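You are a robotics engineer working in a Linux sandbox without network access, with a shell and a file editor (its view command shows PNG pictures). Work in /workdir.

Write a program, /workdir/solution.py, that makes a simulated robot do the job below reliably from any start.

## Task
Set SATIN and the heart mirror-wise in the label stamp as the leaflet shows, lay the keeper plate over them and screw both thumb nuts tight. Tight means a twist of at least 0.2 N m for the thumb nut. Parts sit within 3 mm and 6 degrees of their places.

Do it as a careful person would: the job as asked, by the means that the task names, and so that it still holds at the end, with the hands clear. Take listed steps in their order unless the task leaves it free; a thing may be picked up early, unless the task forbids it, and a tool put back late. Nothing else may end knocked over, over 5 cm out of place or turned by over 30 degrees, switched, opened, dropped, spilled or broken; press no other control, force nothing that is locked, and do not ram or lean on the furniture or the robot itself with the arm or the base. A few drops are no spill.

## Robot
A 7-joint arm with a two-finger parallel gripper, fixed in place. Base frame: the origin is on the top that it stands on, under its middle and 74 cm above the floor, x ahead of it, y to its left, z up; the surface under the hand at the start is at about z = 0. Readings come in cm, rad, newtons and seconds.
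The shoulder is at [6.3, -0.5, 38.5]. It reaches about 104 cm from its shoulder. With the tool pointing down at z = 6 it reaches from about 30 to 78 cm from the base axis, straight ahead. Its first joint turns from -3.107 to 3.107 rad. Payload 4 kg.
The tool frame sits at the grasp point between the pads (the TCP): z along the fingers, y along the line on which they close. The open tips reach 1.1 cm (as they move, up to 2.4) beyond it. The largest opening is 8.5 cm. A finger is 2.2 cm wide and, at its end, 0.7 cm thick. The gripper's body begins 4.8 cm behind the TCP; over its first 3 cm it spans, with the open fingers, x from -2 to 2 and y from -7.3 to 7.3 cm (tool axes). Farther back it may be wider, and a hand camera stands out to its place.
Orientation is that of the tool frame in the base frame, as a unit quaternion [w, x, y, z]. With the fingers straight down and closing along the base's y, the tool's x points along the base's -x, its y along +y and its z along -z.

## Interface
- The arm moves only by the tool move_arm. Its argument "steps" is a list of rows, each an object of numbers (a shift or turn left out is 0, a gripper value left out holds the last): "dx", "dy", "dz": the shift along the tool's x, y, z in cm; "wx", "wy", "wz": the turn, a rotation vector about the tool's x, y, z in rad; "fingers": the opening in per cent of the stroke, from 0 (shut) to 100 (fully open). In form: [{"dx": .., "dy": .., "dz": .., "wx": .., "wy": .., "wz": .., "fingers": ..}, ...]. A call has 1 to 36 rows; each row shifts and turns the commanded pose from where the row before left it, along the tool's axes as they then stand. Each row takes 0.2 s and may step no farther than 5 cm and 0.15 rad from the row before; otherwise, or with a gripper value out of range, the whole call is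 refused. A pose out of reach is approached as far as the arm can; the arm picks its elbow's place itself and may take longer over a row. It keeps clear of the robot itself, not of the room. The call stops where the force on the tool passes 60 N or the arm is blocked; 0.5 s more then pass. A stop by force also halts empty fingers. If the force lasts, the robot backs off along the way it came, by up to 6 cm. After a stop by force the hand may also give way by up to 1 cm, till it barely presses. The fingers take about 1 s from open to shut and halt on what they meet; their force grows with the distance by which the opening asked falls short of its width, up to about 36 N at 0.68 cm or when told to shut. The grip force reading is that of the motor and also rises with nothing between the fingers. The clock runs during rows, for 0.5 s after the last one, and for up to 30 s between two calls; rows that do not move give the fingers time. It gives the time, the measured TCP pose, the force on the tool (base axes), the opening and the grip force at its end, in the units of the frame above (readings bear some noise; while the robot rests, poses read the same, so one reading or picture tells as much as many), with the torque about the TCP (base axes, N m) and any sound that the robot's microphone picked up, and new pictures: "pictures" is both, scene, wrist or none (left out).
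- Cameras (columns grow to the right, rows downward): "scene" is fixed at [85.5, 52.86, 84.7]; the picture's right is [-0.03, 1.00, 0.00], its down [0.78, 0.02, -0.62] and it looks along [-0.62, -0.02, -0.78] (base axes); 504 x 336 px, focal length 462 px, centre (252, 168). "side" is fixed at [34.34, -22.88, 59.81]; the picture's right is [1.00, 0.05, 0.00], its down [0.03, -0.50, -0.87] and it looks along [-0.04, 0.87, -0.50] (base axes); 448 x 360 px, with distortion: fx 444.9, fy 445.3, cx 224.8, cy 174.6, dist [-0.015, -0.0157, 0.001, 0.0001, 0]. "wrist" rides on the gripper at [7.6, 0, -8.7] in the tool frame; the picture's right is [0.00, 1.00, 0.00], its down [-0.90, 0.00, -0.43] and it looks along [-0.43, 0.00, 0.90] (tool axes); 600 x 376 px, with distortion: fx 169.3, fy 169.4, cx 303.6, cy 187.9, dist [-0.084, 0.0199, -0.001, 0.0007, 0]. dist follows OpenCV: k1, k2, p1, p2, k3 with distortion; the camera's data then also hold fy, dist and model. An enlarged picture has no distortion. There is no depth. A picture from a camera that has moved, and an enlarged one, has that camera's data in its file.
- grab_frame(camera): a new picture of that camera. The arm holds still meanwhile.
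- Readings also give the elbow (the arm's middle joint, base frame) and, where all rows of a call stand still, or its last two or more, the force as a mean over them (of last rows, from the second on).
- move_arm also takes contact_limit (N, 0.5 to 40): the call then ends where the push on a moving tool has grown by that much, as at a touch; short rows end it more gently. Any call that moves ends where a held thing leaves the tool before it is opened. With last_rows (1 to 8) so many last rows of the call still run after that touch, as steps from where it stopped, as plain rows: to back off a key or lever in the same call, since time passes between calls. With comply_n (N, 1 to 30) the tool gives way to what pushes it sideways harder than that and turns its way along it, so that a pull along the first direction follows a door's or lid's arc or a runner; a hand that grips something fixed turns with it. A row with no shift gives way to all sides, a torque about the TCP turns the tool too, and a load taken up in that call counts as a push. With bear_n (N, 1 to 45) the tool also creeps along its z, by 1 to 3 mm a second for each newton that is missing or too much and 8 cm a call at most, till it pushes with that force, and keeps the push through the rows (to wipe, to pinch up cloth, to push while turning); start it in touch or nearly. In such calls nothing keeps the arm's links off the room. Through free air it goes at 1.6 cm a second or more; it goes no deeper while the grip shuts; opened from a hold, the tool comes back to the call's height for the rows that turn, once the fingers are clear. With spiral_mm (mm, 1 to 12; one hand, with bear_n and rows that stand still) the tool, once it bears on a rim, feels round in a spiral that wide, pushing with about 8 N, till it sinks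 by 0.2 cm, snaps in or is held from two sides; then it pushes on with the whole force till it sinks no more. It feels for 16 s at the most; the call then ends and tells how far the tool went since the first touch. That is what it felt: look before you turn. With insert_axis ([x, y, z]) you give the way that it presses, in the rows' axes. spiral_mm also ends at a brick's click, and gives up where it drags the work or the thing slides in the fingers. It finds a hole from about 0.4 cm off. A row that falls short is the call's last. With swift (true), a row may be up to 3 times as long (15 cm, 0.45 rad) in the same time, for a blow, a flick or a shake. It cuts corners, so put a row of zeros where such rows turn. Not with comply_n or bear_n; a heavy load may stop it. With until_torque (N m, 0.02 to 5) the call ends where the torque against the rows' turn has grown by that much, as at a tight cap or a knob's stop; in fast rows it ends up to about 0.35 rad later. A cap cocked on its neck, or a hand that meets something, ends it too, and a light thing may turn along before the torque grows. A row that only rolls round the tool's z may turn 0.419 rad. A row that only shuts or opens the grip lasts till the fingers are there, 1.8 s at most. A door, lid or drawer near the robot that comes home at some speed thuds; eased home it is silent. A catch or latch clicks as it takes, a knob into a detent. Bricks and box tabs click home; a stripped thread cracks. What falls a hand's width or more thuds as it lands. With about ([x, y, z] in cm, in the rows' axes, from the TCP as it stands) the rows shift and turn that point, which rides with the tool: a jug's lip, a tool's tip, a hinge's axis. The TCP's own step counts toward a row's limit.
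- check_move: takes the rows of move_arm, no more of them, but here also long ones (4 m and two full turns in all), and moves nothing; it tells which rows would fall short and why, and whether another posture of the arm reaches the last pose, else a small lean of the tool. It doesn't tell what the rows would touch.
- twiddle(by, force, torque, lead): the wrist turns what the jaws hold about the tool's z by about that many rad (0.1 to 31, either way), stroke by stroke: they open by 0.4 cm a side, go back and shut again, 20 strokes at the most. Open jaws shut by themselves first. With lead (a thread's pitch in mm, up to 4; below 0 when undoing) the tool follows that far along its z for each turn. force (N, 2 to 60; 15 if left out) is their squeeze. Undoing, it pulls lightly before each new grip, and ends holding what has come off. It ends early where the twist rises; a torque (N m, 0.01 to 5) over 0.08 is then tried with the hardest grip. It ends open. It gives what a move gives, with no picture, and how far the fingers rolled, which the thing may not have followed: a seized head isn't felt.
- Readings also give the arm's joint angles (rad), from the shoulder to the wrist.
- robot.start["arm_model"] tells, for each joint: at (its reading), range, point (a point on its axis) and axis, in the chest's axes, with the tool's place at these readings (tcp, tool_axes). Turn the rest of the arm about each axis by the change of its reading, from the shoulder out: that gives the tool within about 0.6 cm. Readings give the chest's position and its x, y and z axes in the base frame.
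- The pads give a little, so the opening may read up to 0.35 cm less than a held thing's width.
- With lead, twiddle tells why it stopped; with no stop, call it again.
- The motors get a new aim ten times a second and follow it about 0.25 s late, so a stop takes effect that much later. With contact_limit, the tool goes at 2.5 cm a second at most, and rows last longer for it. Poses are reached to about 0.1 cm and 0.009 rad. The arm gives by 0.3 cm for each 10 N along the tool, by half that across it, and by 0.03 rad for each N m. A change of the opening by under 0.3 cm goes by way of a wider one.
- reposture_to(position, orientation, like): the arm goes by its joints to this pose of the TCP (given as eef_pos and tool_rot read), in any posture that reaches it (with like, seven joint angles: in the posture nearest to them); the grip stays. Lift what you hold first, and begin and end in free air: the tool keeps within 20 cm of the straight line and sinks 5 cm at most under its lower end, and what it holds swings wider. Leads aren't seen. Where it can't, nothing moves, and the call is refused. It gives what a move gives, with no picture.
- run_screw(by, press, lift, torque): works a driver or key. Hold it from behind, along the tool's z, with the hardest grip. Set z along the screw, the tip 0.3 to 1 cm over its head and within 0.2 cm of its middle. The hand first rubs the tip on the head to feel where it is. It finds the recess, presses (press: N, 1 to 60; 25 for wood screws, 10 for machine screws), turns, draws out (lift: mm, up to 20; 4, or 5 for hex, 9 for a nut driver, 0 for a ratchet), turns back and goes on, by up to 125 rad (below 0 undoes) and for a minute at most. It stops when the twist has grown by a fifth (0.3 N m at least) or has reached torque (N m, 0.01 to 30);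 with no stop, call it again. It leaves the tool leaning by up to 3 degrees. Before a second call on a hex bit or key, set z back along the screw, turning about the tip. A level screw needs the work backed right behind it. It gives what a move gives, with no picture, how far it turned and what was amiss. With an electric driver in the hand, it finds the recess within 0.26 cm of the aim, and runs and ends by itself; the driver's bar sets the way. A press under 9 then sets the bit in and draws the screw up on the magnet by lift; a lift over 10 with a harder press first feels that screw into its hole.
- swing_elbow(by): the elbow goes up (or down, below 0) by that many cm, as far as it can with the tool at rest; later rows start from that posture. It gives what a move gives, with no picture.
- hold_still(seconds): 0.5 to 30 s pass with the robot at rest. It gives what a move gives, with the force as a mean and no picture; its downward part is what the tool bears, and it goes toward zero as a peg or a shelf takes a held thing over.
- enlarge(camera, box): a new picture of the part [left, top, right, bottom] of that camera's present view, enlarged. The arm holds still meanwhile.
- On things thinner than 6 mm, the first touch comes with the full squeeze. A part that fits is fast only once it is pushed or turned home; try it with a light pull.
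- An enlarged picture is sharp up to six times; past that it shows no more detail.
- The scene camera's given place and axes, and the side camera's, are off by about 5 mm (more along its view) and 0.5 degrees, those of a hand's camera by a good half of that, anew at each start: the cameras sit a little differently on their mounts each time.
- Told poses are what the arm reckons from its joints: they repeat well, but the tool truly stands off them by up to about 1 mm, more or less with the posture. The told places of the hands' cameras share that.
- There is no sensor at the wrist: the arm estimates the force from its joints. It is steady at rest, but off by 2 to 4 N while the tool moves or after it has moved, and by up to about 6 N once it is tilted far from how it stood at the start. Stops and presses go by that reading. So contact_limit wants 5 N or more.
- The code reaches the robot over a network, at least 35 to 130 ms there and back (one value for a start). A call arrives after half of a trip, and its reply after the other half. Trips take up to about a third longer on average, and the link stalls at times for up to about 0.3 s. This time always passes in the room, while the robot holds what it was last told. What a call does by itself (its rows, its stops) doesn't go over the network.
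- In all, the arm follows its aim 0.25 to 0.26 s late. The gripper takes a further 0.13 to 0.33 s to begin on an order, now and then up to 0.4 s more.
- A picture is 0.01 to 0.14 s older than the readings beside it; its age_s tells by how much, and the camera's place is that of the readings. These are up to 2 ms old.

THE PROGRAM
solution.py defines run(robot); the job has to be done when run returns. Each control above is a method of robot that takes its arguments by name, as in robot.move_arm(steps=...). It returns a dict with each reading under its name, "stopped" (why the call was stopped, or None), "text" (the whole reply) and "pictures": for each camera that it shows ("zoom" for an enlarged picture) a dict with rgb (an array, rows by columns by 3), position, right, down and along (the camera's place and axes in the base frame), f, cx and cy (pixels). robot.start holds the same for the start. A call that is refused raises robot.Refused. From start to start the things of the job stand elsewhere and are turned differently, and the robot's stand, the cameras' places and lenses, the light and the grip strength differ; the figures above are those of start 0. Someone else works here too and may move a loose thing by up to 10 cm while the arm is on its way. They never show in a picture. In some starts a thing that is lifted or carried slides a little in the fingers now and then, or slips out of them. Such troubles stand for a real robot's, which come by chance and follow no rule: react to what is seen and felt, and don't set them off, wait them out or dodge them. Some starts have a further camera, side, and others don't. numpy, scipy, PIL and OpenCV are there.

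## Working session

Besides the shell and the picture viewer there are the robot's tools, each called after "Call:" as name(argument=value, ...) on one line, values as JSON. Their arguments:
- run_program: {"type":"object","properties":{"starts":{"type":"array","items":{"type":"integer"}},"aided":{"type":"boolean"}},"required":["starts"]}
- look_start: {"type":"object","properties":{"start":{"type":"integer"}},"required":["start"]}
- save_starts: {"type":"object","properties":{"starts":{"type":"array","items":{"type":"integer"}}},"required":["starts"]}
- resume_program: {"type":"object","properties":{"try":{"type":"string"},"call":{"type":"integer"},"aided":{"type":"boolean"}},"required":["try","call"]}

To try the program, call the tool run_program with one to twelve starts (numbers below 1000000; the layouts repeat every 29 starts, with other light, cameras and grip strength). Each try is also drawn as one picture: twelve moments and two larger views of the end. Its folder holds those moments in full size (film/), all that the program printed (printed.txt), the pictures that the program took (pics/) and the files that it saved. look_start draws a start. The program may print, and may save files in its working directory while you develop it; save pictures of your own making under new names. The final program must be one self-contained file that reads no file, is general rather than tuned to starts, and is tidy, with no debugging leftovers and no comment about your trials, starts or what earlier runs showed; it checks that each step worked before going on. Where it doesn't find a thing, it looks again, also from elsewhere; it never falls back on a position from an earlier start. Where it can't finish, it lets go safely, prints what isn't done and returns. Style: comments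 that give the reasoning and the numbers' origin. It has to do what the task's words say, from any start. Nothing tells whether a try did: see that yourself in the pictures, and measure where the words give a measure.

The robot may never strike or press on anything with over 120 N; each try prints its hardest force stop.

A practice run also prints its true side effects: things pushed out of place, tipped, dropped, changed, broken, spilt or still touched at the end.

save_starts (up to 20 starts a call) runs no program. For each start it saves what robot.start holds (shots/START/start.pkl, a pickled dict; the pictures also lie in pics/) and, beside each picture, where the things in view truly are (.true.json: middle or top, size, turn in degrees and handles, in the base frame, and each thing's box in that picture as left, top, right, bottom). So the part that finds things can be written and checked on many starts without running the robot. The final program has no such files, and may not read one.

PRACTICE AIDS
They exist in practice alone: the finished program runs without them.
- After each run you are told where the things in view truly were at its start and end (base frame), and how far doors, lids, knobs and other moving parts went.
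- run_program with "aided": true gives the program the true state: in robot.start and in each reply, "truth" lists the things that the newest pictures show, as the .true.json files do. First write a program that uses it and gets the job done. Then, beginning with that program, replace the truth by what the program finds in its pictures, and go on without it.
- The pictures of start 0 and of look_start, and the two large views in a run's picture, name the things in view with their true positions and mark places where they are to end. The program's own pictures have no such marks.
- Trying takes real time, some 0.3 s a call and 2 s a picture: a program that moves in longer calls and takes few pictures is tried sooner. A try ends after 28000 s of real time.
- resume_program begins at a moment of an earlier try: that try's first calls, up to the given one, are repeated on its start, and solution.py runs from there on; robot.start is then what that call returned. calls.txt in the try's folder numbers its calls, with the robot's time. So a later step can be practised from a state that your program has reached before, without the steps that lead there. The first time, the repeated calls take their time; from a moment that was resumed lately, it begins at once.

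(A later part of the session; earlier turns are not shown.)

```bash
cd /workdir && cat src/e_seeing.py
```

```text
# ---------------------------------------------------------------- finding things in pictures

def warmth(rgb):
    """Red less blue over their sum: about -0.05 on the board, 0.27 on wood, 0.5 and more on brass."""
    return (rgb[..., 0] - rgb[..., 2]) / (rgb[..., 0] + rgb[..., 2] + 12)


def brass_mask(rgb):
    """Brass is yellow. Wood and cloth have about as much more green than blue as they have more
    red than green (wood up to 0.08 more); brass has 0.15 and more, unless it glares."""
    red, green, blue = cv2.GaussianBlur(rgb.astype(np.float32), (0, 0), 0.8).transpose(2, 0, 1)
    yellow, orange = (green - blue) / (green + blue + 12), (red - green) / (red + green + 12)
    needed = np.where(np.minimum(red, green) > 240, 0.08, 0.125)
    return ((yellow - np.abs(orange) > needed) & (orange < 0.25)).astype(np.uint8)


def find_board(views):
    """The board's pose and a mark up to 1. Wood lies beside it and before it, but not behind."""
    xs, ys = np.arange(-70.0, 160), np.arange(-100.0, 150)
    total, count = 0, 0
    for view in views:
        rgb, seen = view.plan(shift(z=BOARD_TOP), xs, ys)
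        green = (rgb[..., 1] - rgb[..., 0]) / (rgb[..., 1] + rgb[..., 0] + 12)
        wood = np.clip((warmth(rgb) - 0.1) / 0.08, -1, 1)
        total = total + np.dstack([wood, np.clip(green / 0.03, -1, 1)]) * seen[..., None]
        count = count + seen
    looks = (total / np.maximum(count, 1)[..., None]).astype(np.float32)
    r = np.arange(-52.0, 53)
    gx, gy = np.meshgrid(r, r)
    best = (-1.0, None)
    for yaw in np.radians(np.arange(0, 360, 2.0)):
        x, y = np.cos(yaw) * gx + np.sin(yaw) * gy, np.cos(yaw) * gy - np.sin(yaw) * gx
        out = np.maximum(np.abs(x) - BOARD_HALF[0], -y - BOARD_HALF[1])
        rim = np.clip(out, -1, 1) * (np.abs(out) < 4) * (y < 22)
        inner = (out < -1) & (y < LEAFLET_FOOT - 2)
        kernel = np.dstack([0.75 * rim / np.abs(rim).sum(), 0.25 * inner / inner.sum()])
        marks = cv2.matchTemplate(looks, kernel.astype(np.float32), cv2.TM_CCORR)
        _, mark, _, (column, row) = cv2.minMaxLoc(marks)
        if mark > best[0]:
            best = (mark, flat(xs[column] + r[-1], ys[row] + r[-1], BOARD_TOP, yaw))
    return best[1], best[0]


def fit_board(board, views):
    shape = Shape(1.0)
    hx, hy = BOARD_HALF
    shape.line((-hx, -hy, 0), (hx, -hy, 0))
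    for x in (-hx, hx):
        shape.line((x, -hy, 0), (x, LEAFLET_FOOT, 0))
    return fit(shape, board, views, (3, 3, 1e-3, 1e-4, 1e-4, 0.05), (2, 1.5, 1, 0.6, 0.4))


def edge_field(view, T, xs, ys):
    """The direction of edges on a plane, as cosine and sine of twice their normal's angle,
    fading out where there is no edge; and where the plane is seen."""
    fine = [np.arange(2 * len(s)) * (s[1] - s[0]) / 2 + s[0] - (s[1] - s[0]) / 4 for s in (xs, ys)]
    rgb, seen = view.plan(T, *fine)
    tone = cv2.GaussianBlur(16 * np.sqrt(rgb), (0, 0), 1.0)
    gx, gy = cv2.Sobel(tone, cv2.CV_32F, 1, 0) / 8, cv2.Sobel(tone, cv2.CV_32F, 0, 1) / 8
    xx, xy, yy = (gx * gx).sum(2), (gx * gy).sum(2), (gy * gy).sum(2)
    seen = cv2.erode(seen.astype(np.uint8), np.ones((7, 7), np.uint8)).astype(np.float32)
    field = np.dstack([xx - yy, 2 * xy]) * (seen / (xx + yy + 20))[..., None]
    return (cv2.resize(a, (len(xs), len(ys)), interpolation=cv2.INTER_AREA) for a in (field, seen))


def edge_kernel(points, tangents, yaw, step):
    """What edge_field would hold around a part with these edges."""
    R = rot(Z * yaw)
    points, tangents = points @ R.T, tangents @ R.T
    half = int(np.linalg.norm(points[:, :2], axis=1).max() / step) + 2
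    kernel = np.zeros((2 * half + 1, 2 * half + 1, 2), np.float32)
    column, row = (np.round(points[:, :2] / step).astype(int) + half).T
    twice = 2 * np.arctan2(tangents[:, 1], tangents[:, 0])
    np.add.at(kernel, (row, column), -np.c_[np.cos(twice), np.sin(twice)] / len(points))
    return kernel


def correlate(field, kernel):
    half = len(kernel) // 2
    padded = cv2.copyMakeBorder(field, half, half, half, half, cv2.BORDER_CONSTANT)
    return cv2.matchTemplate(padded, kernel, cv2.TM_CCORR)


def peaks(marks, apart, least, most):
    """The best cells of a map, each at least so many cells from the others."""
    marks, found = marks.copy(), []
    while len(found) < most:
        _, mark, _, (column, row) = cv2.minMaxLoc(marks)
        if mark < least:
            break
        found.append((mark, row, column))
        cv2.circle(marks, (column, row), int(apart), -1, -1)
    return found


def search_grid(board, views, step):
    """The board's x and y over the area within 24 cm of the views' middles."""
    middles = apply(inv(board), [view.on_plane((view.width / 2, view.height / 2), BOARD_TOP)[0] for view in views])
    return (np.arange(middles[:, i].min() - 24, middles[:, i].max() + 24, step) for i in (0, 1))


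def spot_plates(part_shape, levels, views, board):
    """Likely poses of the holder or the keeper plate with its origin at one of the levels over
    the board, the best first."""
    step = 0.25
    xs, ys = search_grid(board, views, step)
    points, tangents, shown = part_shape.edges(vec(0, 0, 1e3))
    # Only level edges of about one height stay in place on one plane from all sides.
    keep = shown & (np.abs(tangents[:, 2]) < 0.1)
    keep &= np.abs(points[:, 2] - np.median(points[keep, 2])) < 0.9
    found = []
    for level in levels:
        plane = board @ shift(z=level + points[keep, 2].mean())
        fields, seens = zip(*(edge_field(view, plane, xs, ys) for view in views))
        field = sum(fields) / np.maximum(sum(seens), 1)[..., None]
        yaws = np.radians(np.arange(0, 180, 3.0))
        marks = np.array([correlate(field, edge_kernel(points[keep], tangents[keep], yaw, step))
                          for yaw in yaws])
        for mark, row, column in peaks(marks.max(0), 4 / step, 0.15, 3):
            yaw = yaws[marks[:, row, column].argmax()]
            found.append((mark, board @ flat(xs[column], ys[row], level, yaw)))
    return sorted(found, key=lambda item: -item[0])


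def merge(found, apart):
    """Of marked poses that lie together, only the best."""
    kept = []
    for mark, T in sorted(found, key=lambda item: -item[0]):
        if all(gap(T, other) > apart for _, other in kept):
            kept.append((mark, T))
    return kept


def spot_nuts(views, board, levels):
    """Likely poses of thumb nuts that lie flat, the best first: a rim with a bore in its middle."""
    step = 0.12
    kernels = [edge_kernel(shape.points, shape.tangents, 0, step)
               for shape in (ring(BORE_RADIUS), ring(NUT_RADIUS - 0.05))]
    found = []
    for view, level in itertools.product(views, levels):
        xs, ys = search_grid(board, [view], step)
        field, _ = edge_field(view, board @ shift(z=level + NUT_HEIGHT), xs, ys)
        bore, rim = (np.maximum(correlate(field, kernel), 0) for kernel in kernels)
        for mark, row, column in peaks(np.sqrt(bore * rim), 2 / step, 0.25, 4):
            found.append((mark, board @ shift(xs[column], ys[row], level)))
    return merge(found, 1.8)


def spot_patches(views, board, masks, least):
    """Likely places of small parts, the best first: patches of about their size in the views' masks."""
    step = 0.12
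    found = []
    for view, mask in zip(views, masks):
        xs, ys = search_grid(board, [view], step)
        points = apply(board, np.stack(np.meshgrid(xs, ys, [1.2]), -1)[:, :, 0])
        pixels, inside = view.project(points)
        laid = sample(mask.astype(np.float32), pixels) * inside
        # A part stands alone; a wide area or a long line is something else.
        marks = cv2.GaussianBlur(laid, (0, 0), 1 / step) - 1.5 * cv2.GaussianBlur(laid, (0, 0), 3 / step)
        for mark, row, column in peaks(marks.astype(np.float32), 2.6 / step, least, 10):
            T = board @ shift(xs[column], ys[row])
            steep = -unit(T[:3, 3] - view.eye)[2]  # a view from above places it best
            found.append((min(mark, 3 * least) * steep, T))
    return merge(found, 2.4)


def stray_brass(view, blocks):
    """The pixels that show brass, but none of these boxes."""
    return (brass_mask(view.rgb) > 0) & ~view.covered(view.screens + grown(blocks, 0.15))


def stray_steel(view, boxes):
    """The pixels that show grey with sharp contrasts, as knurled steel has, but none of these boxes."""
    rgb = view.rgb.astype(np.float32)
    near = np.ones((5, 5), np.uint8)
    busy = (cv2.dilate(view.tone, near) - cv2.erode(view.tone, near)).mean(2) > 22
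    grey = np.abs(warmth(cv2.blur(rgb, (3, 3)))) < 0.13
    return busy & grey & ~view.covered(view.screens + grown(boxes, 0.3))


def read_glyph(T, view):
    """The glyph on a block at pose T: its name, the pose with y toward its top, and a mark up to 1."""
    best = (None, T, -1.0)
    for turned in (T, T @ HALF_TURN):
        rgb, seen = view.plan(turned @ shift(z=GLYPH_TOP), GLYPH_XS, GLYPH_YS)
        eye = apply(inv(turned), view.eye) - Z * GLYPH_TOP
        if seen.mean() < 0.95 or unit(eye)[2] < 0.5:
            break
        patch = np.sqrt(rgb[..., 0] + rgb[..., 1])
        # From the side, the raised glyph also shows its walls, on the side toward the eye.
        wall = eye[:2] / eye[2] * (GLYPH_TOP - FACE) / GLYPH_STEP
        for name, mask in GLYPHS.items():
            walls = [cv2.warpAffine(mask, np.c_[np.eye(2), k * wall], mask.shape[::-1]) for k in (0.5, 1)]
            drawn = cv2.GaussianBlur(np.maximum(mask, 0.55 * np.max(walls, 0)), (0, 0), 1)
            mark = float(cv2.matchTemplate(patch, drawn[2:-2, 2:-2], cv2.TM_CCOEFF_NORMED).max())
            if mark > best[2]:
                best = (name, turned, mark)
    return best


def patch_middle(view, mask, point):
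    """The middle, in pixels, of the mask's patch nearest to a point; None if there is none."""
    scale = view.scale(point)
    mask = cv2.morphologyEx(mask.astype(np.uint8), cv2.MORPH_OPEN, np.ones((3, 3), np.uint8))
    # Seen from above, a block's dark face cuts its brass in two; it is at most 3.7 cm across.
    density = cv2.GaussianBlur(mask.astype(np.float32), (0, 0), 1.1 * scale)
    spots = peaks(density, 2.6 * scale, 0.04, 5)
    if not spots:
        return None
    wanted = view.project(point)[0]
    _, row, column = min(spots, key=lambda s: np.hypot(s[2] - wanted[0], s[1] - wanted[1]))
    pixels = np.argwhere(mask)[:, ::-1]
    middle = vec(column, row)
    for _ in range(3):
        patch = pixels[np.linalg.norm(pixels - middle, axis=1) < 2.15 * scale]
        if not len(patch):
            return None
        middle = (patch.min(0) + patch.max(0)) / 2
    return middle


# How far a part that stands level may be from a guess: free in the plane, little out of it.
LEVEL = vec(0.5, 0.5, 0.04, 0.004, 0.004, 0.2)
TIPPED = vec(0.5, 0.5, 0.4, 0.012, 0.012, 0.2)
NEAR = vec(0.15, 0.15, 0.15, 0.005, 0.005, 0.005)
LOOSE = vec(0.5, 0.5, 0.5, 0.2, 0.2, 0.2)


def fit_upright_block(view, pixel, floors):
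    """A block that shows round a pixel and stands on one of the floors: its pose, glyph and support."""
    best = (None, None, 0.0)
    for floor in floors:
        x, y, _ = view.on_plane(pixel, floor + 1.4)[0]
        for yaws in np.radians(np.arange(0, 180, 7.5)).reshape(4, -1):
            T = snap(BLOCK.shape, flat(x, y, floor, 0), view, 0.7, [Z * yaw for yaw in yaws])
            T = fit(BLOCK.shape, T, [view], LEVEL, prior=flat(*T[:2, 3], floor, yaw_of(T)))
            glyph, T, match = read_glyph(T, view)
            mark = support(BLOCK.shape, T, [view])
            if match > 0.7 and mark > best[2]:
                best = (T, glyph, mark)
    return best


def fit_flat_nut(view, point, floors):
    """A nut that lies flat near a point on one of the floors, either way up: its pose and support."""
    pixel = view.project(point)[0]
    guesses = [flat(*view.on_plane(pixel, floor + NUT.middle[2])[0, :2], floor, 0) for floor in floors]
    T, mark = max((fit_level(NUT.shape, guess, view, 1.5) for guess in guesses), key=lambda found: found[1])
    # Either way up it shows a bore and a rim. Between them its top is plain, with no support at
    # all for a ring; upside down the collar's rim gives 0.5 and more.
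    if support(ring(COLLAR_RADIUS), T @ NUT_FLIP, [view]) > 0.25:
        T = fit(NUT.shape, T @ NUT_FLIP, [view], LEVEL, (0.1, 0.06, 0.05))
        return T, support(NUT.shape, T, [view])
    return T, mark


def crossing(views, pixels):
    """The point nearest to the lines of sight through these pixels."""
    A, b = np.zeros((3, 3)), np.zeros(3)
    for view, pixel in zip(views, pixels):
        d = view.rays(pixel)[0]
        across = np.eye(3) - np.outer(d, d)
        A, b = A + across, b + across @ view.eye
    return np.linalg.solve(A + 1e-9 * np.eye(3), b)


def edge_windows(view, point, size, reach):
    """For sliding an outline of some size over a view, within reach of a point. Gives a function that turns
    the outline's pixels and normals into a map of marks, and the slide of each cell in pixels."""
    cell = 0.1 * view.scale(point)
    half, slides = round((1.2 * size + 0.7 + reach) / 0.1), round(reach / 0.1)
    corner = view.project(point)[0] - half * cell
    fine = np.stack(np.meshgrid(*[np.arange(0, 2 * half + 1, 0.5)] * 2), -1) * cell + corner
    tone = sample(cv2.GaussianBlur(view.tone, (0, 0), 0.3 * cell), fine)
    gx, gy = (cv2.Sobel(tone, cv2.CV_32F, *order) / 8 for order in ((1, 0), (0, 1)))
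    total = (gx * gx + gy * gy).sum(2)
    maps = []
    for a in np.arange(12) * np.pi / 12:
        across = ((gx * np.cos(a) + gy * np.sin(a)) ** 2).sum(2)
        mark = ((across / (total + 1e-3)) ** 6 * total / (total + 25)).astype(np.float32)
        maps.append(cv2.GaussianBlur(cv2.dilate(mark, np.ones((3, 3))), (0, 0), 1.5)[::2, ::2])
    windows = np.lib.stride_tricks.sliding_window_view(np.array(maps), (2 * slides + 1,) * 2, (1, 2))

    def best_slide(u, normals):
        columns, rows = np.clip(np.round((u - corner) / cell).astype(int) - slides, 0, windows.shape[1] - 1).T
        bins = np.round(np.arctan2(normals[:, 1], normals[:, 0]) * 12 / np.pi).astype(int) % 12
        marks = windows[bins, rows, columns].sum(0) / (len(u) + 20)
        _, mark, _, at = cv2.minMaxLoc(marks)
        return mark, (vec(*at) - slides) * cell

    return best_slide


def attitudes(kind, guess):
    """The ways a part may lie after a fall: flat on one of its sides, or leaning on something."""
    if kind is KEEPER:
        steps = itertools.product(np.arange(-4, 5) * 0.12, np.arange(-7, 8) * 0.045, np.arange(-3, 4) * 0.04)
        return [rot(Z * (yaw_of(guess) + yaw)) @ rot(Y * pitch) @ rot(X * roll) for roll, pitch, yaw in steps]
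    sides = [rot(axis * quarters * np.pi / 2) for axis, quarters in ((X, 0), (X, 1), (X, 2), (Y, 1))]
    lying = [rot(Z * yaw) @ side for side in sides for yaw in np.arange(72) * np.pi / 36]
    return lying + list(Rotation.random(6000 if kind is BLOCK else 1500, random_state=0).as_matrix())


def fit_tumbled(kind, guess, views, point, possible):
    """The pose of a part whose middle is near a point, and its support. All its attitudes are
    slid over the first view, the best of them over the others, and the best of those are
    fitted; possible tells whether a pose can be."""
    found = [[0.0, R, []] for R in attitudes(kind, guess)]
    for view in views:
        best_slide, middle = edge_windows(view, point, kind.size, 1.4), view.project(point)[0]
        for item in found:
            _, _, u, normals = outline(kind.shape, pose(item[1], point) @ shift(*-kind.middle), view)
            mark, slide = best_slide(u, normals) if len(u) else (0.0, 0.0)
            item[0] += mark
            item[2].append(middle + slide)
        found = sorted(found, key=lambda item: -item[0])[:500]
    best, tried = (None, 0.0), []
    axes = slice(2, 3) if kind is NUT else slice(0, 3)  # a nut's spin doesn't show
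    for _, R, middles in found:
        if len(tried) == 30 or any(np.linalg.norm((R - Q)[:, axes], axis=0).max() * kind.size < 0.4 for Q in tried):
            continue
        tried.append(R)
        T = pose(R, crossing(views, middles)) @ shift(*-kind.middle)
        # The views disagree by a millimetre or two, so each is judged on its own.
        T = fit(kind.shape, T, views, LOOSE, (0.3, 0.25, 0.2, 0.15, 0.1, 0.06), slack=0.1)
        mark = np.mean([support(kind.shape, fit(kind.shape, T, [view], NEAR, (0.2, 0.1, 0.06)), [view])
                        for view in views])
        if mark > best[1] and possible(T):
            best = (T, float(mark))
    return best


def fit_level(shape, guess, view, reach, screens=(), spread=LEVEL, rises=(0.0,)):
    """A part that lies as guessed, but for a slide of up to reach and a slight turn: its pose
    and support. Where the part's or the camera's height is in doubt, each of rises is tried."""
    turns = [Z * 0] if shape is NUT.shape else [Z * a for a in np.linspace(-0.06, 0.06, 5)]
    best = (guess, 0.0)
    for rise in rises:
        T = guess
        for slide in (reach, 0.3):
            T = snap(shape, T, view, slide, turns, screens)
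            # The slide was across the line of sight; follow that line back to the part's level.
            ray = T[:3, 3] - view.eye
            T = pose(p=ray * (guess[2, 3] + rise - T[2, 3]) / ray[2]) @ T
        T = fit(shape, T, [view], spread, (0.3, 0.2, 0.15, 0.1, 0.06, 0.05), screens)
        best = max(best, (T, support(shape, T, [view], screens)), key=lambda found: found[1])
    return best


def print_contrast(T, view):
    """How much busier the middle of the holder's -y side is than its ends; None if it doesn't show."""
    side = T @ shift(0, -BASE_HALF[1], -BASE_THICK / 2) @ turn(X * np.pi / 2)
    if unit(apply(inv(side), view.eye))[2] < 0.2:
        return None
    xs = np.arange(-7, 7, 0.04)
    rgb, seen = view.plan(side, xs, np.arange(-0.3, 0.31, 0.1))
    if seen.mean() < 0.9:
        return None
    tone = np.log(rgb.sum(2) + 30)
    ripple = np.abs(cv2.blur(tone, (3, 3)) - cv2.blur(tone, (21, 3))).mean(0)
    return float(ripple[np.abs(xs) < 3].mean() / (ripple[np.abs(xs) > 4.2].mean() + 0.004))


def calibrate(mount, shape, views, seen, tilted):
    """The wrist camera's true mount and the holder's pose, from views of it from several sides
    and the poses at which they show it."""
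    # The camera is off by about 3 mm (more along its view) and 0.3 degrees. The holder's height
    # is known from the board's, unless it tilts over the rim.
    give = (0.12, 0.03) if tilted else (0.04, 0.002)
    spread = np.r_[0.3, 0.3, 0.6, [0.005] * 3, 2, 2, give[0], give[1], give[1], 0.2]
    stiffness = np.diag(1 / spread ** 2)
    mount0 = mount
    holder = holder0 = flat(*seen[0][:2, 3], BOARD_TOP + HOLDER.rest, yaw_of(seen[0]))
    for _ in range(4):
        A = stiffness.copy()
        b = stiffness @ np.r_[twist_between(mount, mount0), twist_between(holder, holder0)]
        for view, T in zip(views, seen):
            # Each view fixes the holder relative to the camera, the better the more edges it has;
            # but the arm itself stands off its readings by up to 1 mm.
            _, weight, J = edge_terms(shape, T, view, 0.05)
            sure = J.T @ (J * weight[:, None]) + 1e-6 * np.eye(6)
            sure = np.linalg.inv(np.linalg.inv(sure) + np.diag(np.r_[[0.04] * 3, [0.003] * 3] ** 2))
            relative = inv(view.camera) @ T

            def miss(step):
                return twist_between(view.tool @ nudge(mount, step[:6]) @ relative, nudge(holder, step[6:]))

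            now = miss(np.zeros(12))
            J = np.array([(miss(1e-4 * e) - now) / 1e-4 for e in np.eye(12)]).T
            A, b = A + J.T @ sure @ J, b - J.T @ sure @ now
        step = np.linalg.solve(A, b)
        mount, holder = nudge(mount, step[:6]), nudge(holder, step[6:])
    return mount, holder


def clutter_near(point, views, board, screens):
    """Points on top of whatever lies on the table beside the board near the point (a tray, say):
    where no view shows wood. Its rim is as high as the board, things on it up to 3 cm."""
    step = 0.2
    r = np.arange(-6, 6.01, step)
    xs, ys = point[0] + r, point[1] + r
    gx, gy = np.meshgrid(xs, ys)
    cells = np.stack([gx, gy, 0 * gx + BOARD_TOP], -1)
    wood, other = np.zeros(gx.shape, bool), np.zeros(gx.shape, bool)
    for view in views:
        rgb, seen = view.plan(shift(z=BOARD_TOP), xs, ys)
        seen &= ~hidden_by(screens, cells.reshape(-1, 3), view.eye).reshape(gx.shape)
        woody = (warmth(rgb) > 0.14) & (rgb[..., 1] > 0.6 * rgb[..., 0])
        wood, other = wood | (seen & woody), other | (seen & ~woody)
    taken = (other & ~wood & ~on_board(board, cells, -0.3)).astype(np.uint8)
    taken = cv2.morphologyEx(taken, cv2.MORPH_OPEN, np.ones((2, 2), np.uint8))
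    cells[cv2.distanceTransform(taken, cv2.DIST_L2, 3) * step > 1.6, 2] = 3.0
    return cells[taken > 0]
```

```bash
cd /workdir && cat src/g_bench.py src/h_search.py
```

```text
# ---------------------------------------------------------------- the bench, and getting about on it

class Bench:
    """What is known of the things on the table, and the arm's ways among them."""

    def __init__(self, arm):
        self.arm = arm
        self.board = None
        self.parts = []
        self.rests = []        # the keeper plate's rests, as boxes
        self.clutter = []      # things beside the board, as boxes
        self.held = None       # the part in the hand
        self.in_hand = None    # its pose in the tool frame
        self.held_width = 0.0  # the opening at which the fingers took it

    def of(self, kind):
        return [part for part in self.parts if part.kind is kind]

    @property
    def holder(self):
        return self.of(HOLDER)[0]

    def place_holder(self, T):
        """Notes the holder's pose, and with it that of all that is built into it."""
        self.holder.pose = T
        for part in self.parts:
            if part.seat is not None:
                part.pose = T @ part.seat

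    def seat(self, part, seat):
        """Notes that a part is built into the holder at a pose, or, with None, that it isn't."""
        part.seat, holder = seat, self.holder
        inside = [solid for other in self.parts if other.seat is not None
                  for solid in moved_boxes(other.seat, other.boxes)]
        holder.shape = copy.copy(HOLDER.shape)
        holder.shape.boxes, holder.boxes = HOLDER.shape.boxes + inside, HOLDER.solids + inside
        # The keeper hides most of the holder, but sits on the studs to 0.05 cm and has crisp edges.
        for keeper in self.of(KEEPER):
            if keeper.seat is not None:
                holder.shape = holder.shape.joined(KEEPER.shape, keeper.seat)
        self.place_holder(holder.pose)

    def doubt(self, point, radius):
        """Marks the loose parts near a point as having to be looked at anew."""
        for part in self.parts:
            if part.seat is None and part is not self.held and distance_to(part.solids, point[None])[0] < radius:
                part.sure = False

    def furniture(self):
        # The robot's stand has a foot plate and a column; a wall rises behind the board.
        boxes = [box((0, 0, -5), (300, 300, 5)), box((2.5, 4, 8.5), (10.5, 17, 1.5)),
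                 box((0, 0, 4), (8, 8, 4)), box((2, 4, 30), (9, 14, 22))]
        if self.board is not None:
            boxes += [(self.board @ shift(z=-BOARD_TOP / 2), vec(*BOARD_HALF, BOARD_TOP / 2)),
                      (self.board @ shift(y=BOARD_HALF[1] + 10), vec(200, 10, 200))]
            boxes += leaflet_boxes(self.board)
        return boxes + self.rests + self.clutter

    def solids(self, without=()):
        """The boxes of the parts that stand on the bench."""
        return [solid for part in self.parts if part.seat is None and part is not self.held and part not in without
                for solid in part.solids]

    def known(self):
        """The boxes of all things whose place is beyond doubt."""
        return self.solids(without=[part for part in self.parts if not part.sure]) + self.rests

    def floors(self, point):
        """The heights of whatever a small part near the point may stand on."""
        floors = [BOARD_TOP] * bool(on_board(self.board, point, -3)) + [0.0] * (not on_board(self.board, point, 3))
        for solid in self.known():
            top = corners(solid)[:, 2].max()
            if distance_to([solid], vec(*point[:2], top)[None])[0] < 1.5 and min(solid[1][:2]) > 0.7:
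                floors += [top] * all(abs(top - floor) > 0.15 for floor in floors)
        return floors

    def room(self, poses, width, boxes, load=None):
        """The least distance between the hand, with a load (points in its frame), and the boxes."""
        balls = hand_spheres(round(width, 1))
        if load is not None:
            balls = np.vstack([balls, np.c_[load, np.zeros(len(load))]])
        points = np.vstack([apply(T, balls[:, :3]) for T in poses])
        radii = np.tile(balls[:, 3], len(poses))
        room = distance_to(boxes, points) - radii
        if self.board is not None:
            # Things lie about beside the board, up to 4 cm high; only the fingers go down there.
            beside = (radii > 1.5) & ~on_board(self.board, points, -3)
            room[beside] = np.minimum(room, points[:, 2] - radii - 3.5)[beside]
        return float(room.min())

    def load(self):
        return None if self.held is None else apply(self.in_hand, self.held.kind.hull)

    def route(self, goal):
        """Poses that lead up, round the robot and down to a goal, clear of everything; or None.
        Going round rather than straight keeps the arm unfolded and its last joint unwound."""
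        arm = self.arm
        start, end = arm.polar(arm.aim), arm.polar(goal)
        start[5] = arm.roll
        boxes, load = self.furniture() + self.solids(), self.load()
        width = arm.width if self.held else FULL_OPENING
        # At either end the hand may stand closer to things than it should pass them.
        needed = min(1.0, self.room([arm.aim], width, boxes, load) - 0.15, self.room([goal], width, boxes, load) - 0.15)
        for height, inner in itertools.product((0, 13, 18, 25, 33), (False, True)):
            stops = [start, np.r_[start[:2], max(start[2], height), start[3:]],
                     np.r_[end[:2], max(end[2], height), end[3:]], end]
            if inner:
                stops[2:2] = [vec(stop[0], 42, max(height, 16), 0, 0, stop[5]) for stop in (start, end)]
            path = []
            for a, b in zip(stops, stops[1:]):
                way = np.abs(b - a)
                length = np.linalg.norm(way[:3] * (max(a[1], b[1]), 1, 1))
                turning = np.hypot(abs(b[0] + b[5] - a[0] - a[5]), np.linalg.norm(way[3:5]))
                n = int(np.ceil(max(length / ROW_SHIFT, turning / ROW_TURN) * 1.05))
                path += [arm.cartesian(*(a + (b - a) * (i + 1) / n)) for i in range(n)]
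            between = [nudge(a, twist_between(a, b) / 2) for a, b in zip([arm.aim] + path, path)]
            if all(arm.reaches(T) for T in path[1:]) and (
                    not path or self.room(path + between, width, boxes, load) > needed):
                return path
        return None

    def go(self, goal, opening=None):
        """Takes the hand to a pose in free air."""
        arm = self.arm
        for _ in range(3):
            path = self.route(goal)
            if path is None:
                raise Mishap("there is no clear way to where the hand has to go")
            stopped = arm.follow(path, opening, free=True)
            self.check_hold()
            if stopped:
                raise Mishap(f"the arm was stopped on its way ({stopped})")
            if gap(arm.tool, goal) < 0.6 and angle(arm.tool[:3, 0], goal[:3, 0]) < 0.06:
                return
        raise Mishap("the arm falls short of where it is sent")

    def hold(self, part, in_hand):
        self.held, self.in_hand, self.held_width = part, in_hand, self.arm.width

    def check_hold(self):
        """Keeps the held part's pose up to date, and raises Mishap if the fingers have closed further."""
        arm, part = self.arm, self.held
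        if part is None:
            return
        part.pose = arm.tool @ self.in_hand
        if part.kind is HOLDER:
            self.place_holder(part.pose)
        if arm.width > self.held_width - 0.45:
            return
        arm.grip(0)
        self.held_width = arm.width
        if arm.width > 0.3:
            raise Mishap(f"the fingers have caught the slipping {part} by a narrower part of it")
        self.held = None
        part.pose = flat(*part.middle[:2], BOARD_TOP + part.kind.rest, yaw_of(part.pose))
        self.doubt(part.middle, 4)
        raise Mishap(f"the {part} slipped out of the fingers")

    def viewpoint(self, point, distance, side):
        """An easy tool pose that puts the camera at a distance from the point, on a given side of
        it (a direction) or, where the arm can't do that, on a side nearer to the arm's best range."""
        arm = self.arm
        boxes, load = self.furniture() + self.solids(), self.load()
        easier = arm.outward(point) * np.sign(48 - arm.radius(point))
        for give in (0, 0.25, 0.5, 0.9, 1.5):
            eye = point + distance * unit(unit(side) + give * easier)
            bearing = arm.polar(pose(p=eye))[0]
            options = []
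            for lean, roll in itertools.product(np.arange(-0.6, 1.3, 0.15), np.arange(-2.8, 2.9, 0.2)):
                R = arm.cartesian(bearing, 0, 0, 0, -lean, roll)[:3, :3]
                x, y, z = R.T @ unit(point - eye)
                # The fingers hide what lies over 0.55 rad behind the tool's axis (toward its -x).
                back, aside = np.arctan2(-x, z), np.arcsin(y)
                if -0.15 < back < (0.25 if self.held else 0.5) and abs(aside) < 0.45:
                    T = pose(R, eye - R @ arm.mount[:3, 3])
                    # From the side, the point is best seen with the camera on that side of the hand.
                    askew = np.hypot(*side[:2]) * angle(R[:, 0], side * (1, 1, 0))
                    options.append((arm.strain(T) + 0.12 * abs(roll - arm.roll) + aside ** 2 + askew, T))
            for _, T in sorted(options, key=lambda option: option[0]):
                if arm.reaches(T) and self.room([T], FULL_OPENING, boxes, load) > 1.5:
                    return T
        return None

    def go_to_look(self, point, distance, side):
        """Takes the camera to a viewpoint, and tells whether there was one."""
        T = self.viewpoint(point, distance, side)
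        if T is None or self.route(T) is None:
            return False
        self.go(T)
        return True

    def look(self, point, radius, distance, side):
        """Goes and takes a picture of all within a radius of the point; None if it can't."""
        return self.picture(point, radius) if self.go_to_look(point, distance, side) else None

    def picture(self, point=None, radius=None):
        """A picture of the bench, of which the held part hides some."""
        view = self.arm.picture(point, radius)
        if self.held is not None:
            view.screens += moved_boxes(view.tool @ self.in_hand, self.held.boxes)
        return view


# ---------------------------------------------------------------- searching for the parts

WANTED = {HOLDER: 1, KEEPER: 1, BLOCK: len(WORD), NUT: 2}
BORNE_OUT = 0.55     # true fits have a support of 0.7 and more, false ones under 0.45
STILL_THERE = 0.45   # a part that is where it is expected needs less


class Search:
    """Finds the board and the parts, and finds a part again when it isn't where it was."""

    def __init__(self, bench):
        self.bench, self.arm = bench, bench.arm
        self.calibrated = False
        self.failures = 0   # surveys that left something missing

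    @property
    def anything_fell(self):
        return any(not part.sure for part in self.bench.parts)

    def above(self):
        """The side to look from: straight above or, after a failed survey, where the glare differs."""
        return Z + 0.3 * bool(self.failures) * rot(Z * 2.1 * self.failures) @ X

    def find_board(self):
        bench, arm = self.bench, self.arm
        views = [View(picture, told_camera(picture), moved_boxes(arm.tool, hand_screens(arm.width)))
                 for name, picture in arm.robot.start["pictures"].items() if name != "side"]
        board, mark = find_board(views)
        for bearing in (0.0, 0.8, -0.8, 1.6):
            if mark > 0.35:
                break
            bench.go(arm.cartesian(bearing, 40, 45, 0, -0.5, 0))
            views.append(bench.picture())
            board, mark = find_board(views)
        if mark < 0.3:
            raise Stuck("the kit's board is nowhere to be seen")
        bench.board = board

    def tiles(self, places):
        """Pictures from above of the areas round these points of the board."""
        views = [self.bench.look(apply(self.bench.board, (x, y, 0)), 17, 34, self.above()) for x, y in places]
        return [view for view in views if view is not None]

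    def missing(self, kind):
        return WANTED[kind] - sum(part.sure for part in self.bench.of(kind))

    def survey(self):
        """Looks over the board, then round it, until all parts are known."""
        bench = self.bench
        rounds = ([(-27, -3), (-27, -21), (0, -21), (0, -3), (27, -3), (27, -21)],
                  [(40, -12), (14, -12), (14, -32), (-14, -32), (-14, -12), (-40, -12), (-36, 14), (36, 14)],
                  [(-45, -30), (-25, -45), (0, -45), (25, -45), (45, -30), (50, 5), (-50, 5)])
        for places in rounds:
            views = self.tiles(places)
            if not bench.parts:
                bench.board = fit_board(bench.board, views)
            self.collect(views)
            if not any(self.missing(kind) for kind in WANTED):
                return
        lacking = ", ".join(f"{self.missing(kind)} {kind.name}" for kind in WANTED if self.missing(kind))
        self.failures += 1
        # What is missing may be hidden by a part that is no longer where it was last seen.
        bench.doubt(bench.board[:3, 3], np.inf)
        raise (Mishap if self.failures < 3 else Stuck)(f"could not find {lacking}")

    def guesses(self, kind, views):
        """Poses at which these pictures may show a part of that kind, the likeliest first."""
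        bench, board = self.bench, self.bench.board
        if kind is HOLDER:
            found = spot_plates(bench.holder.shape if bench.of(HOLDER) else HOLDER.shape, [HOLDER.rest], views, board)
        elif kind is KEEPER:
            found = spot_plates(KEEPER.shape, [REST_HEIGHT + KEEPER_THICK, KEEPER_THICK], views, board)
        elif kind is BLOCK:
            # From straight above only a block's two shoulders are brass, which gives a mark of 0.08.
            found = spot_patches(views, board, [self.stray(BLOCK, view) for view in views], 0.03)
        else:
            levels = [0.0] + [part.pose[2, 3] - BOARD_TOP for part in bench.of(KEEPER) if part.seat is not None]
            found = spot_nuts(views, board, levels)[:WANTED[NUT] + 2]
            found += spot_patches(views, board, [self.stray(NUT, view) for view in views], 0.03)
        return [T for _, T in found]

    def stray(self, kind, view):
        """The pixels of a view that may show a block or a nut that isn't accounted for."""
        if kind is NUT:
            return stray_steel(view, self.bench.known())
        return stray_brass(view, [solid for part in self.bench.of(BLOCK) if part.sure and part is not self.bench.held
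                                  for solid in part.solids])

    def collect(self, views):
        """Takes a close look at whatever in these pictures may be a missing part."""
        bench = self.bench
        for view in views:
            view.screens += leaflet_boxes(bench.board)  # it shows pictures of the parts
        for kind in WANTED:
            looked = []
            for guess in self.guesses(kind, views) if views and self.missing(kind) else ():
                if not self.missing(kind) or len(looked) > self.missing(kind) + 6:
                    break
                middle = apply(guess, kind.middle)
                # A small part may have fallen onto the holder; nothing else lies on top of others.
                others = [part for part in bench.parts if part.sure and not (
                    part.kind in (HOLDER, KEEPER) and kind in (BLOCK, NUT) and self.anything_fell)]
                if (distance_to([solid for part in others for solid in part.solids], middle[None])[0] > 0.6
                        and all(np.linalg.norm(middle - other) > 1.5 for other in looked)):
                    looked.append(middle)
                    self.note(self.examine(kind, guess))

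    def note(self, found):
        """Enters a part in the bench's list, as a new one or as one that had gone astray."""
        bench = self.bench
        if found is None:
            return None
        same = [part for part in bench.of(found.kind) if part.seat is None]
        # The same letter or the same place settles it; else it is the nearest of the lost ones.
        match = [part for part in same if found.glyph and part.glyph == found.glyph]
        match = match or [part for part in same if part.sure and np.linalg.norm(part.middle - found.middle) < 1.2]
        match = match or [part for part in same if not part.sure and not (found.glyph and part.glyph)]
        if match:
            part = min(match, key=lambda part: gap(part.pose, found.pose))
            part.pose, part.glyph, part.sure = found.pose, found.glyph, True
        elif len(bench.of(found.kind)) < WANTED[found.kind]:
            part = found
            bench.parts.append(part)
        else:
            return None
        if part.kind is HOLDER:
            bench.place_holder(part.pose)
        if part.kind is KEEPER and not bench.rests and part.pose[2, 3] > BOARD_TOP + REST_HEIGHT:
            bench.rests = [(part.pose @ shift(x, 0, -KEEPER_THICK - REST_HEIGHT / 2), vec(0.55, 3.8, REST_HEIGHT / 2))
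                           for x in (-5.2, 5.2)]
        return part

    def examine(self, kind, guess):
        """The part of that kind that a close look finds near the guessed pose, or None."""
        if kind is HOLDER:
            T = self.examine_holder(guess)
        elif kind is KEEPER:
            T = self.examine_keeper(guess)
        else:
            return self.examine_small(kind, apply(guess, kind.middle))
        return None if T is None else Part(kind, T)

    def possible(self, kind, T):
        """Whether a part can lie like this: on something, and not inside anything."""
        middle, lowest = apply(T, kind.middle), apply(T, kind.hull)[:, 2].min()
        floors = self.bench.floors(middle)
        inside = distance_to(self.bench.known(), middle[None])[0] < (0.1 if kind is KEEPER else 0.4)
        return min(floors) - 0.5 < lowest < max(floors) + 1.6 and not inside

    def side_views(self, point, radius, distance):
        sides = [Z + 0.7 * rot(Z * (a + self.failures)) @ self.arm.outward(point) for a in (-2.0, 2.0)]
        views = [self.bench.look(point, radius, distance, side) for side in sides]
        return [view for view in views if view is not None]

    def examine_keeper(self, guess):
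        point = apply(guess, KEEPER.middle)
        view = self.bench.look(point, 10.5, 23, self.above())
        if view is None:
            return None
        level, mark = fit_level(KEEPER.shape, flat(*guess[:3, 3], yaw_of(guess)), view, 1.5)
        if mark < 0.3:
            return None
        # From above, a plate that leans on one rest looks much like a level one.
        T, point = level, apply(level, KEEPER.middle)
        views = [view] + self.side_views(point, 11, 25)
        if len(views) > 1:
            T, mark = fit_tumbled(KEEPER, level, views, point, functools.partial(self.possible, KEEPER))
        if mark < BORNE_OUT:
            return None
        return level if gap(T, level) < 0.3 and T[2, 2] > np.cos(0.03) else T

    def examine_small(self, kind, point):
        """A block or nut that stands flat shows its pose from above; else it takes more views."""
        bench = self.bench
        for _ in range(2):
            view = bench.look(point, 4, 19, self.above())
            if view is None:
                return None
            if kind is NUT:
                T, mark = fit_flat_nut(view, point, bench.floors(point))
                if mark > BORNE_OUT and self.possible(NUT, T):
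                    return Part(NUT, T)
            pixel = patch_middle(view, self.stray(kind, view), point)
            if pixel is None:
                return None
            point, before = view.on_plane(pixel, point[2])[0], point
            if np.linalg.norm(point - before) < 1.5:  # else the picture may cut it off
                break
        if kind is BLOCK:
            T, glyph, mark = fit_upright_block(view, pixel, bench.floors(point))
            if mark > BORNE_OUT and self.possible(BLOCK, T):
                return Part(BLOCK, T, glyph)
        views, pixels = [view], [pixel]
        for side in self.side_views(point, 5.5, 20):
            pixel = patch_middle(side, self.stray(kind, side), point)
            if pixel is not None:
                views, pixels = views + [side], pixels + [pixel]
        if len(views) < 2:
            return None
        for view in views:
            view.screens += grown(bench.known(), -0.15)
        T, mark = fit_tumbled(kind, None, views, crossing(views, pixels), functools.partial(self.possible, kind))
        if mark < (BORNE_OUT if kind is BLOCK else STILL_THERE):  # steel on a grey board has fainter edges
            return None
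        if not on_board(bench.board, point, 3):
            tops = clutter_near(point, views, bench.board, moved_boxes(T, kind.solids))
            bench.clutter += [box((x, y, z / 2), (0.2, 0.2, z / 2)) for x, y, z in tops[::3]]
        if kind is NUT:
            # Its spin is free; with y level, the fingers can close along it.
            return Part(NUT, T @ turn(Z * np.arctan2(T[2, 1], T[2, 0])))
        glyph, read, match = read_glyph(T, views[0]) if T[2, 2] > 0.98 else (None, T, 0)
        return Part(BLOCK, read, glyph) if match > 0.7 else Part(BLOCK, T)

    def examine_holder(self, guess):
        """Views of both long sides tell which is the front. The first time, they and a view
        along the holder also tell where the camera truly sits on the hand."""
        bench, arm = self.bench, self.arm
        toward = guess[:3, 0] * np.sign(-guess[:3, 0] @ arm.outward(guess[:3, 3]))
        shape, views, seen = bench.holder.shape if bench.of(HOLDER) else HOLDER.shape, [], []
        for side in (guess[:3, 1], -guess[:3, 1], toward)[:2 if self.calibrated else 3]:
            view = bench.look(guess[:3, 3], 9, 22, Z + 0.5 * side)
            if view is None:
                continue
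            rises = (0,) if self.calibrated else (-0.6, -0.2, 0.2, 0.6, 1.0)
            T, mark = fit_level(shape, guess, view, 2.0, spread=TIPPED, rises=rises)
            if mark > STILL_THERE:
                views.append(view)
                seen.append(fit(shape, T, [view], LOOSE, (0.1, 0.06, 0.05)))
            elif not views:
                return None
        if len(views) < 2:
            return None
        tilted = not on_board(bench.board, apply(seen[0], HOLDER.hull)).all()
        mount, T = calibrate(arm.mount, shape, views, seen, tilted)
        if not self.calibrated:
            arm.mount, self.calibrated = mount, True
        for view in views:
            view.camera = view.tool @ mount
        contrasts = [[print_contrast(option, view) for view in views] for option in (T, T @ HALF_TURN)]
        # Plain steel gives under 1 and the print over 3; a side that wasn't seen counts as between.
        front, back = (max([c for c in side if c is not None], default=1.7) for side in contrasts)
        return T if front >= back else T @ HALF_TURN

    def locate(self, part):
        """Makes sure of where a loose part is: there, else nearby, else anywhere."""
        bench = self.bench
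        part.sure = False
        self.note(self.examine(part.kind, part.pose))
        if not part.sure:
            x, y, _ = apply(inv(bench.board), part.middle)
            self.collect(self.tiles([(x, min(y, 3))]))
        if not part.sure:
            self.survey()
```

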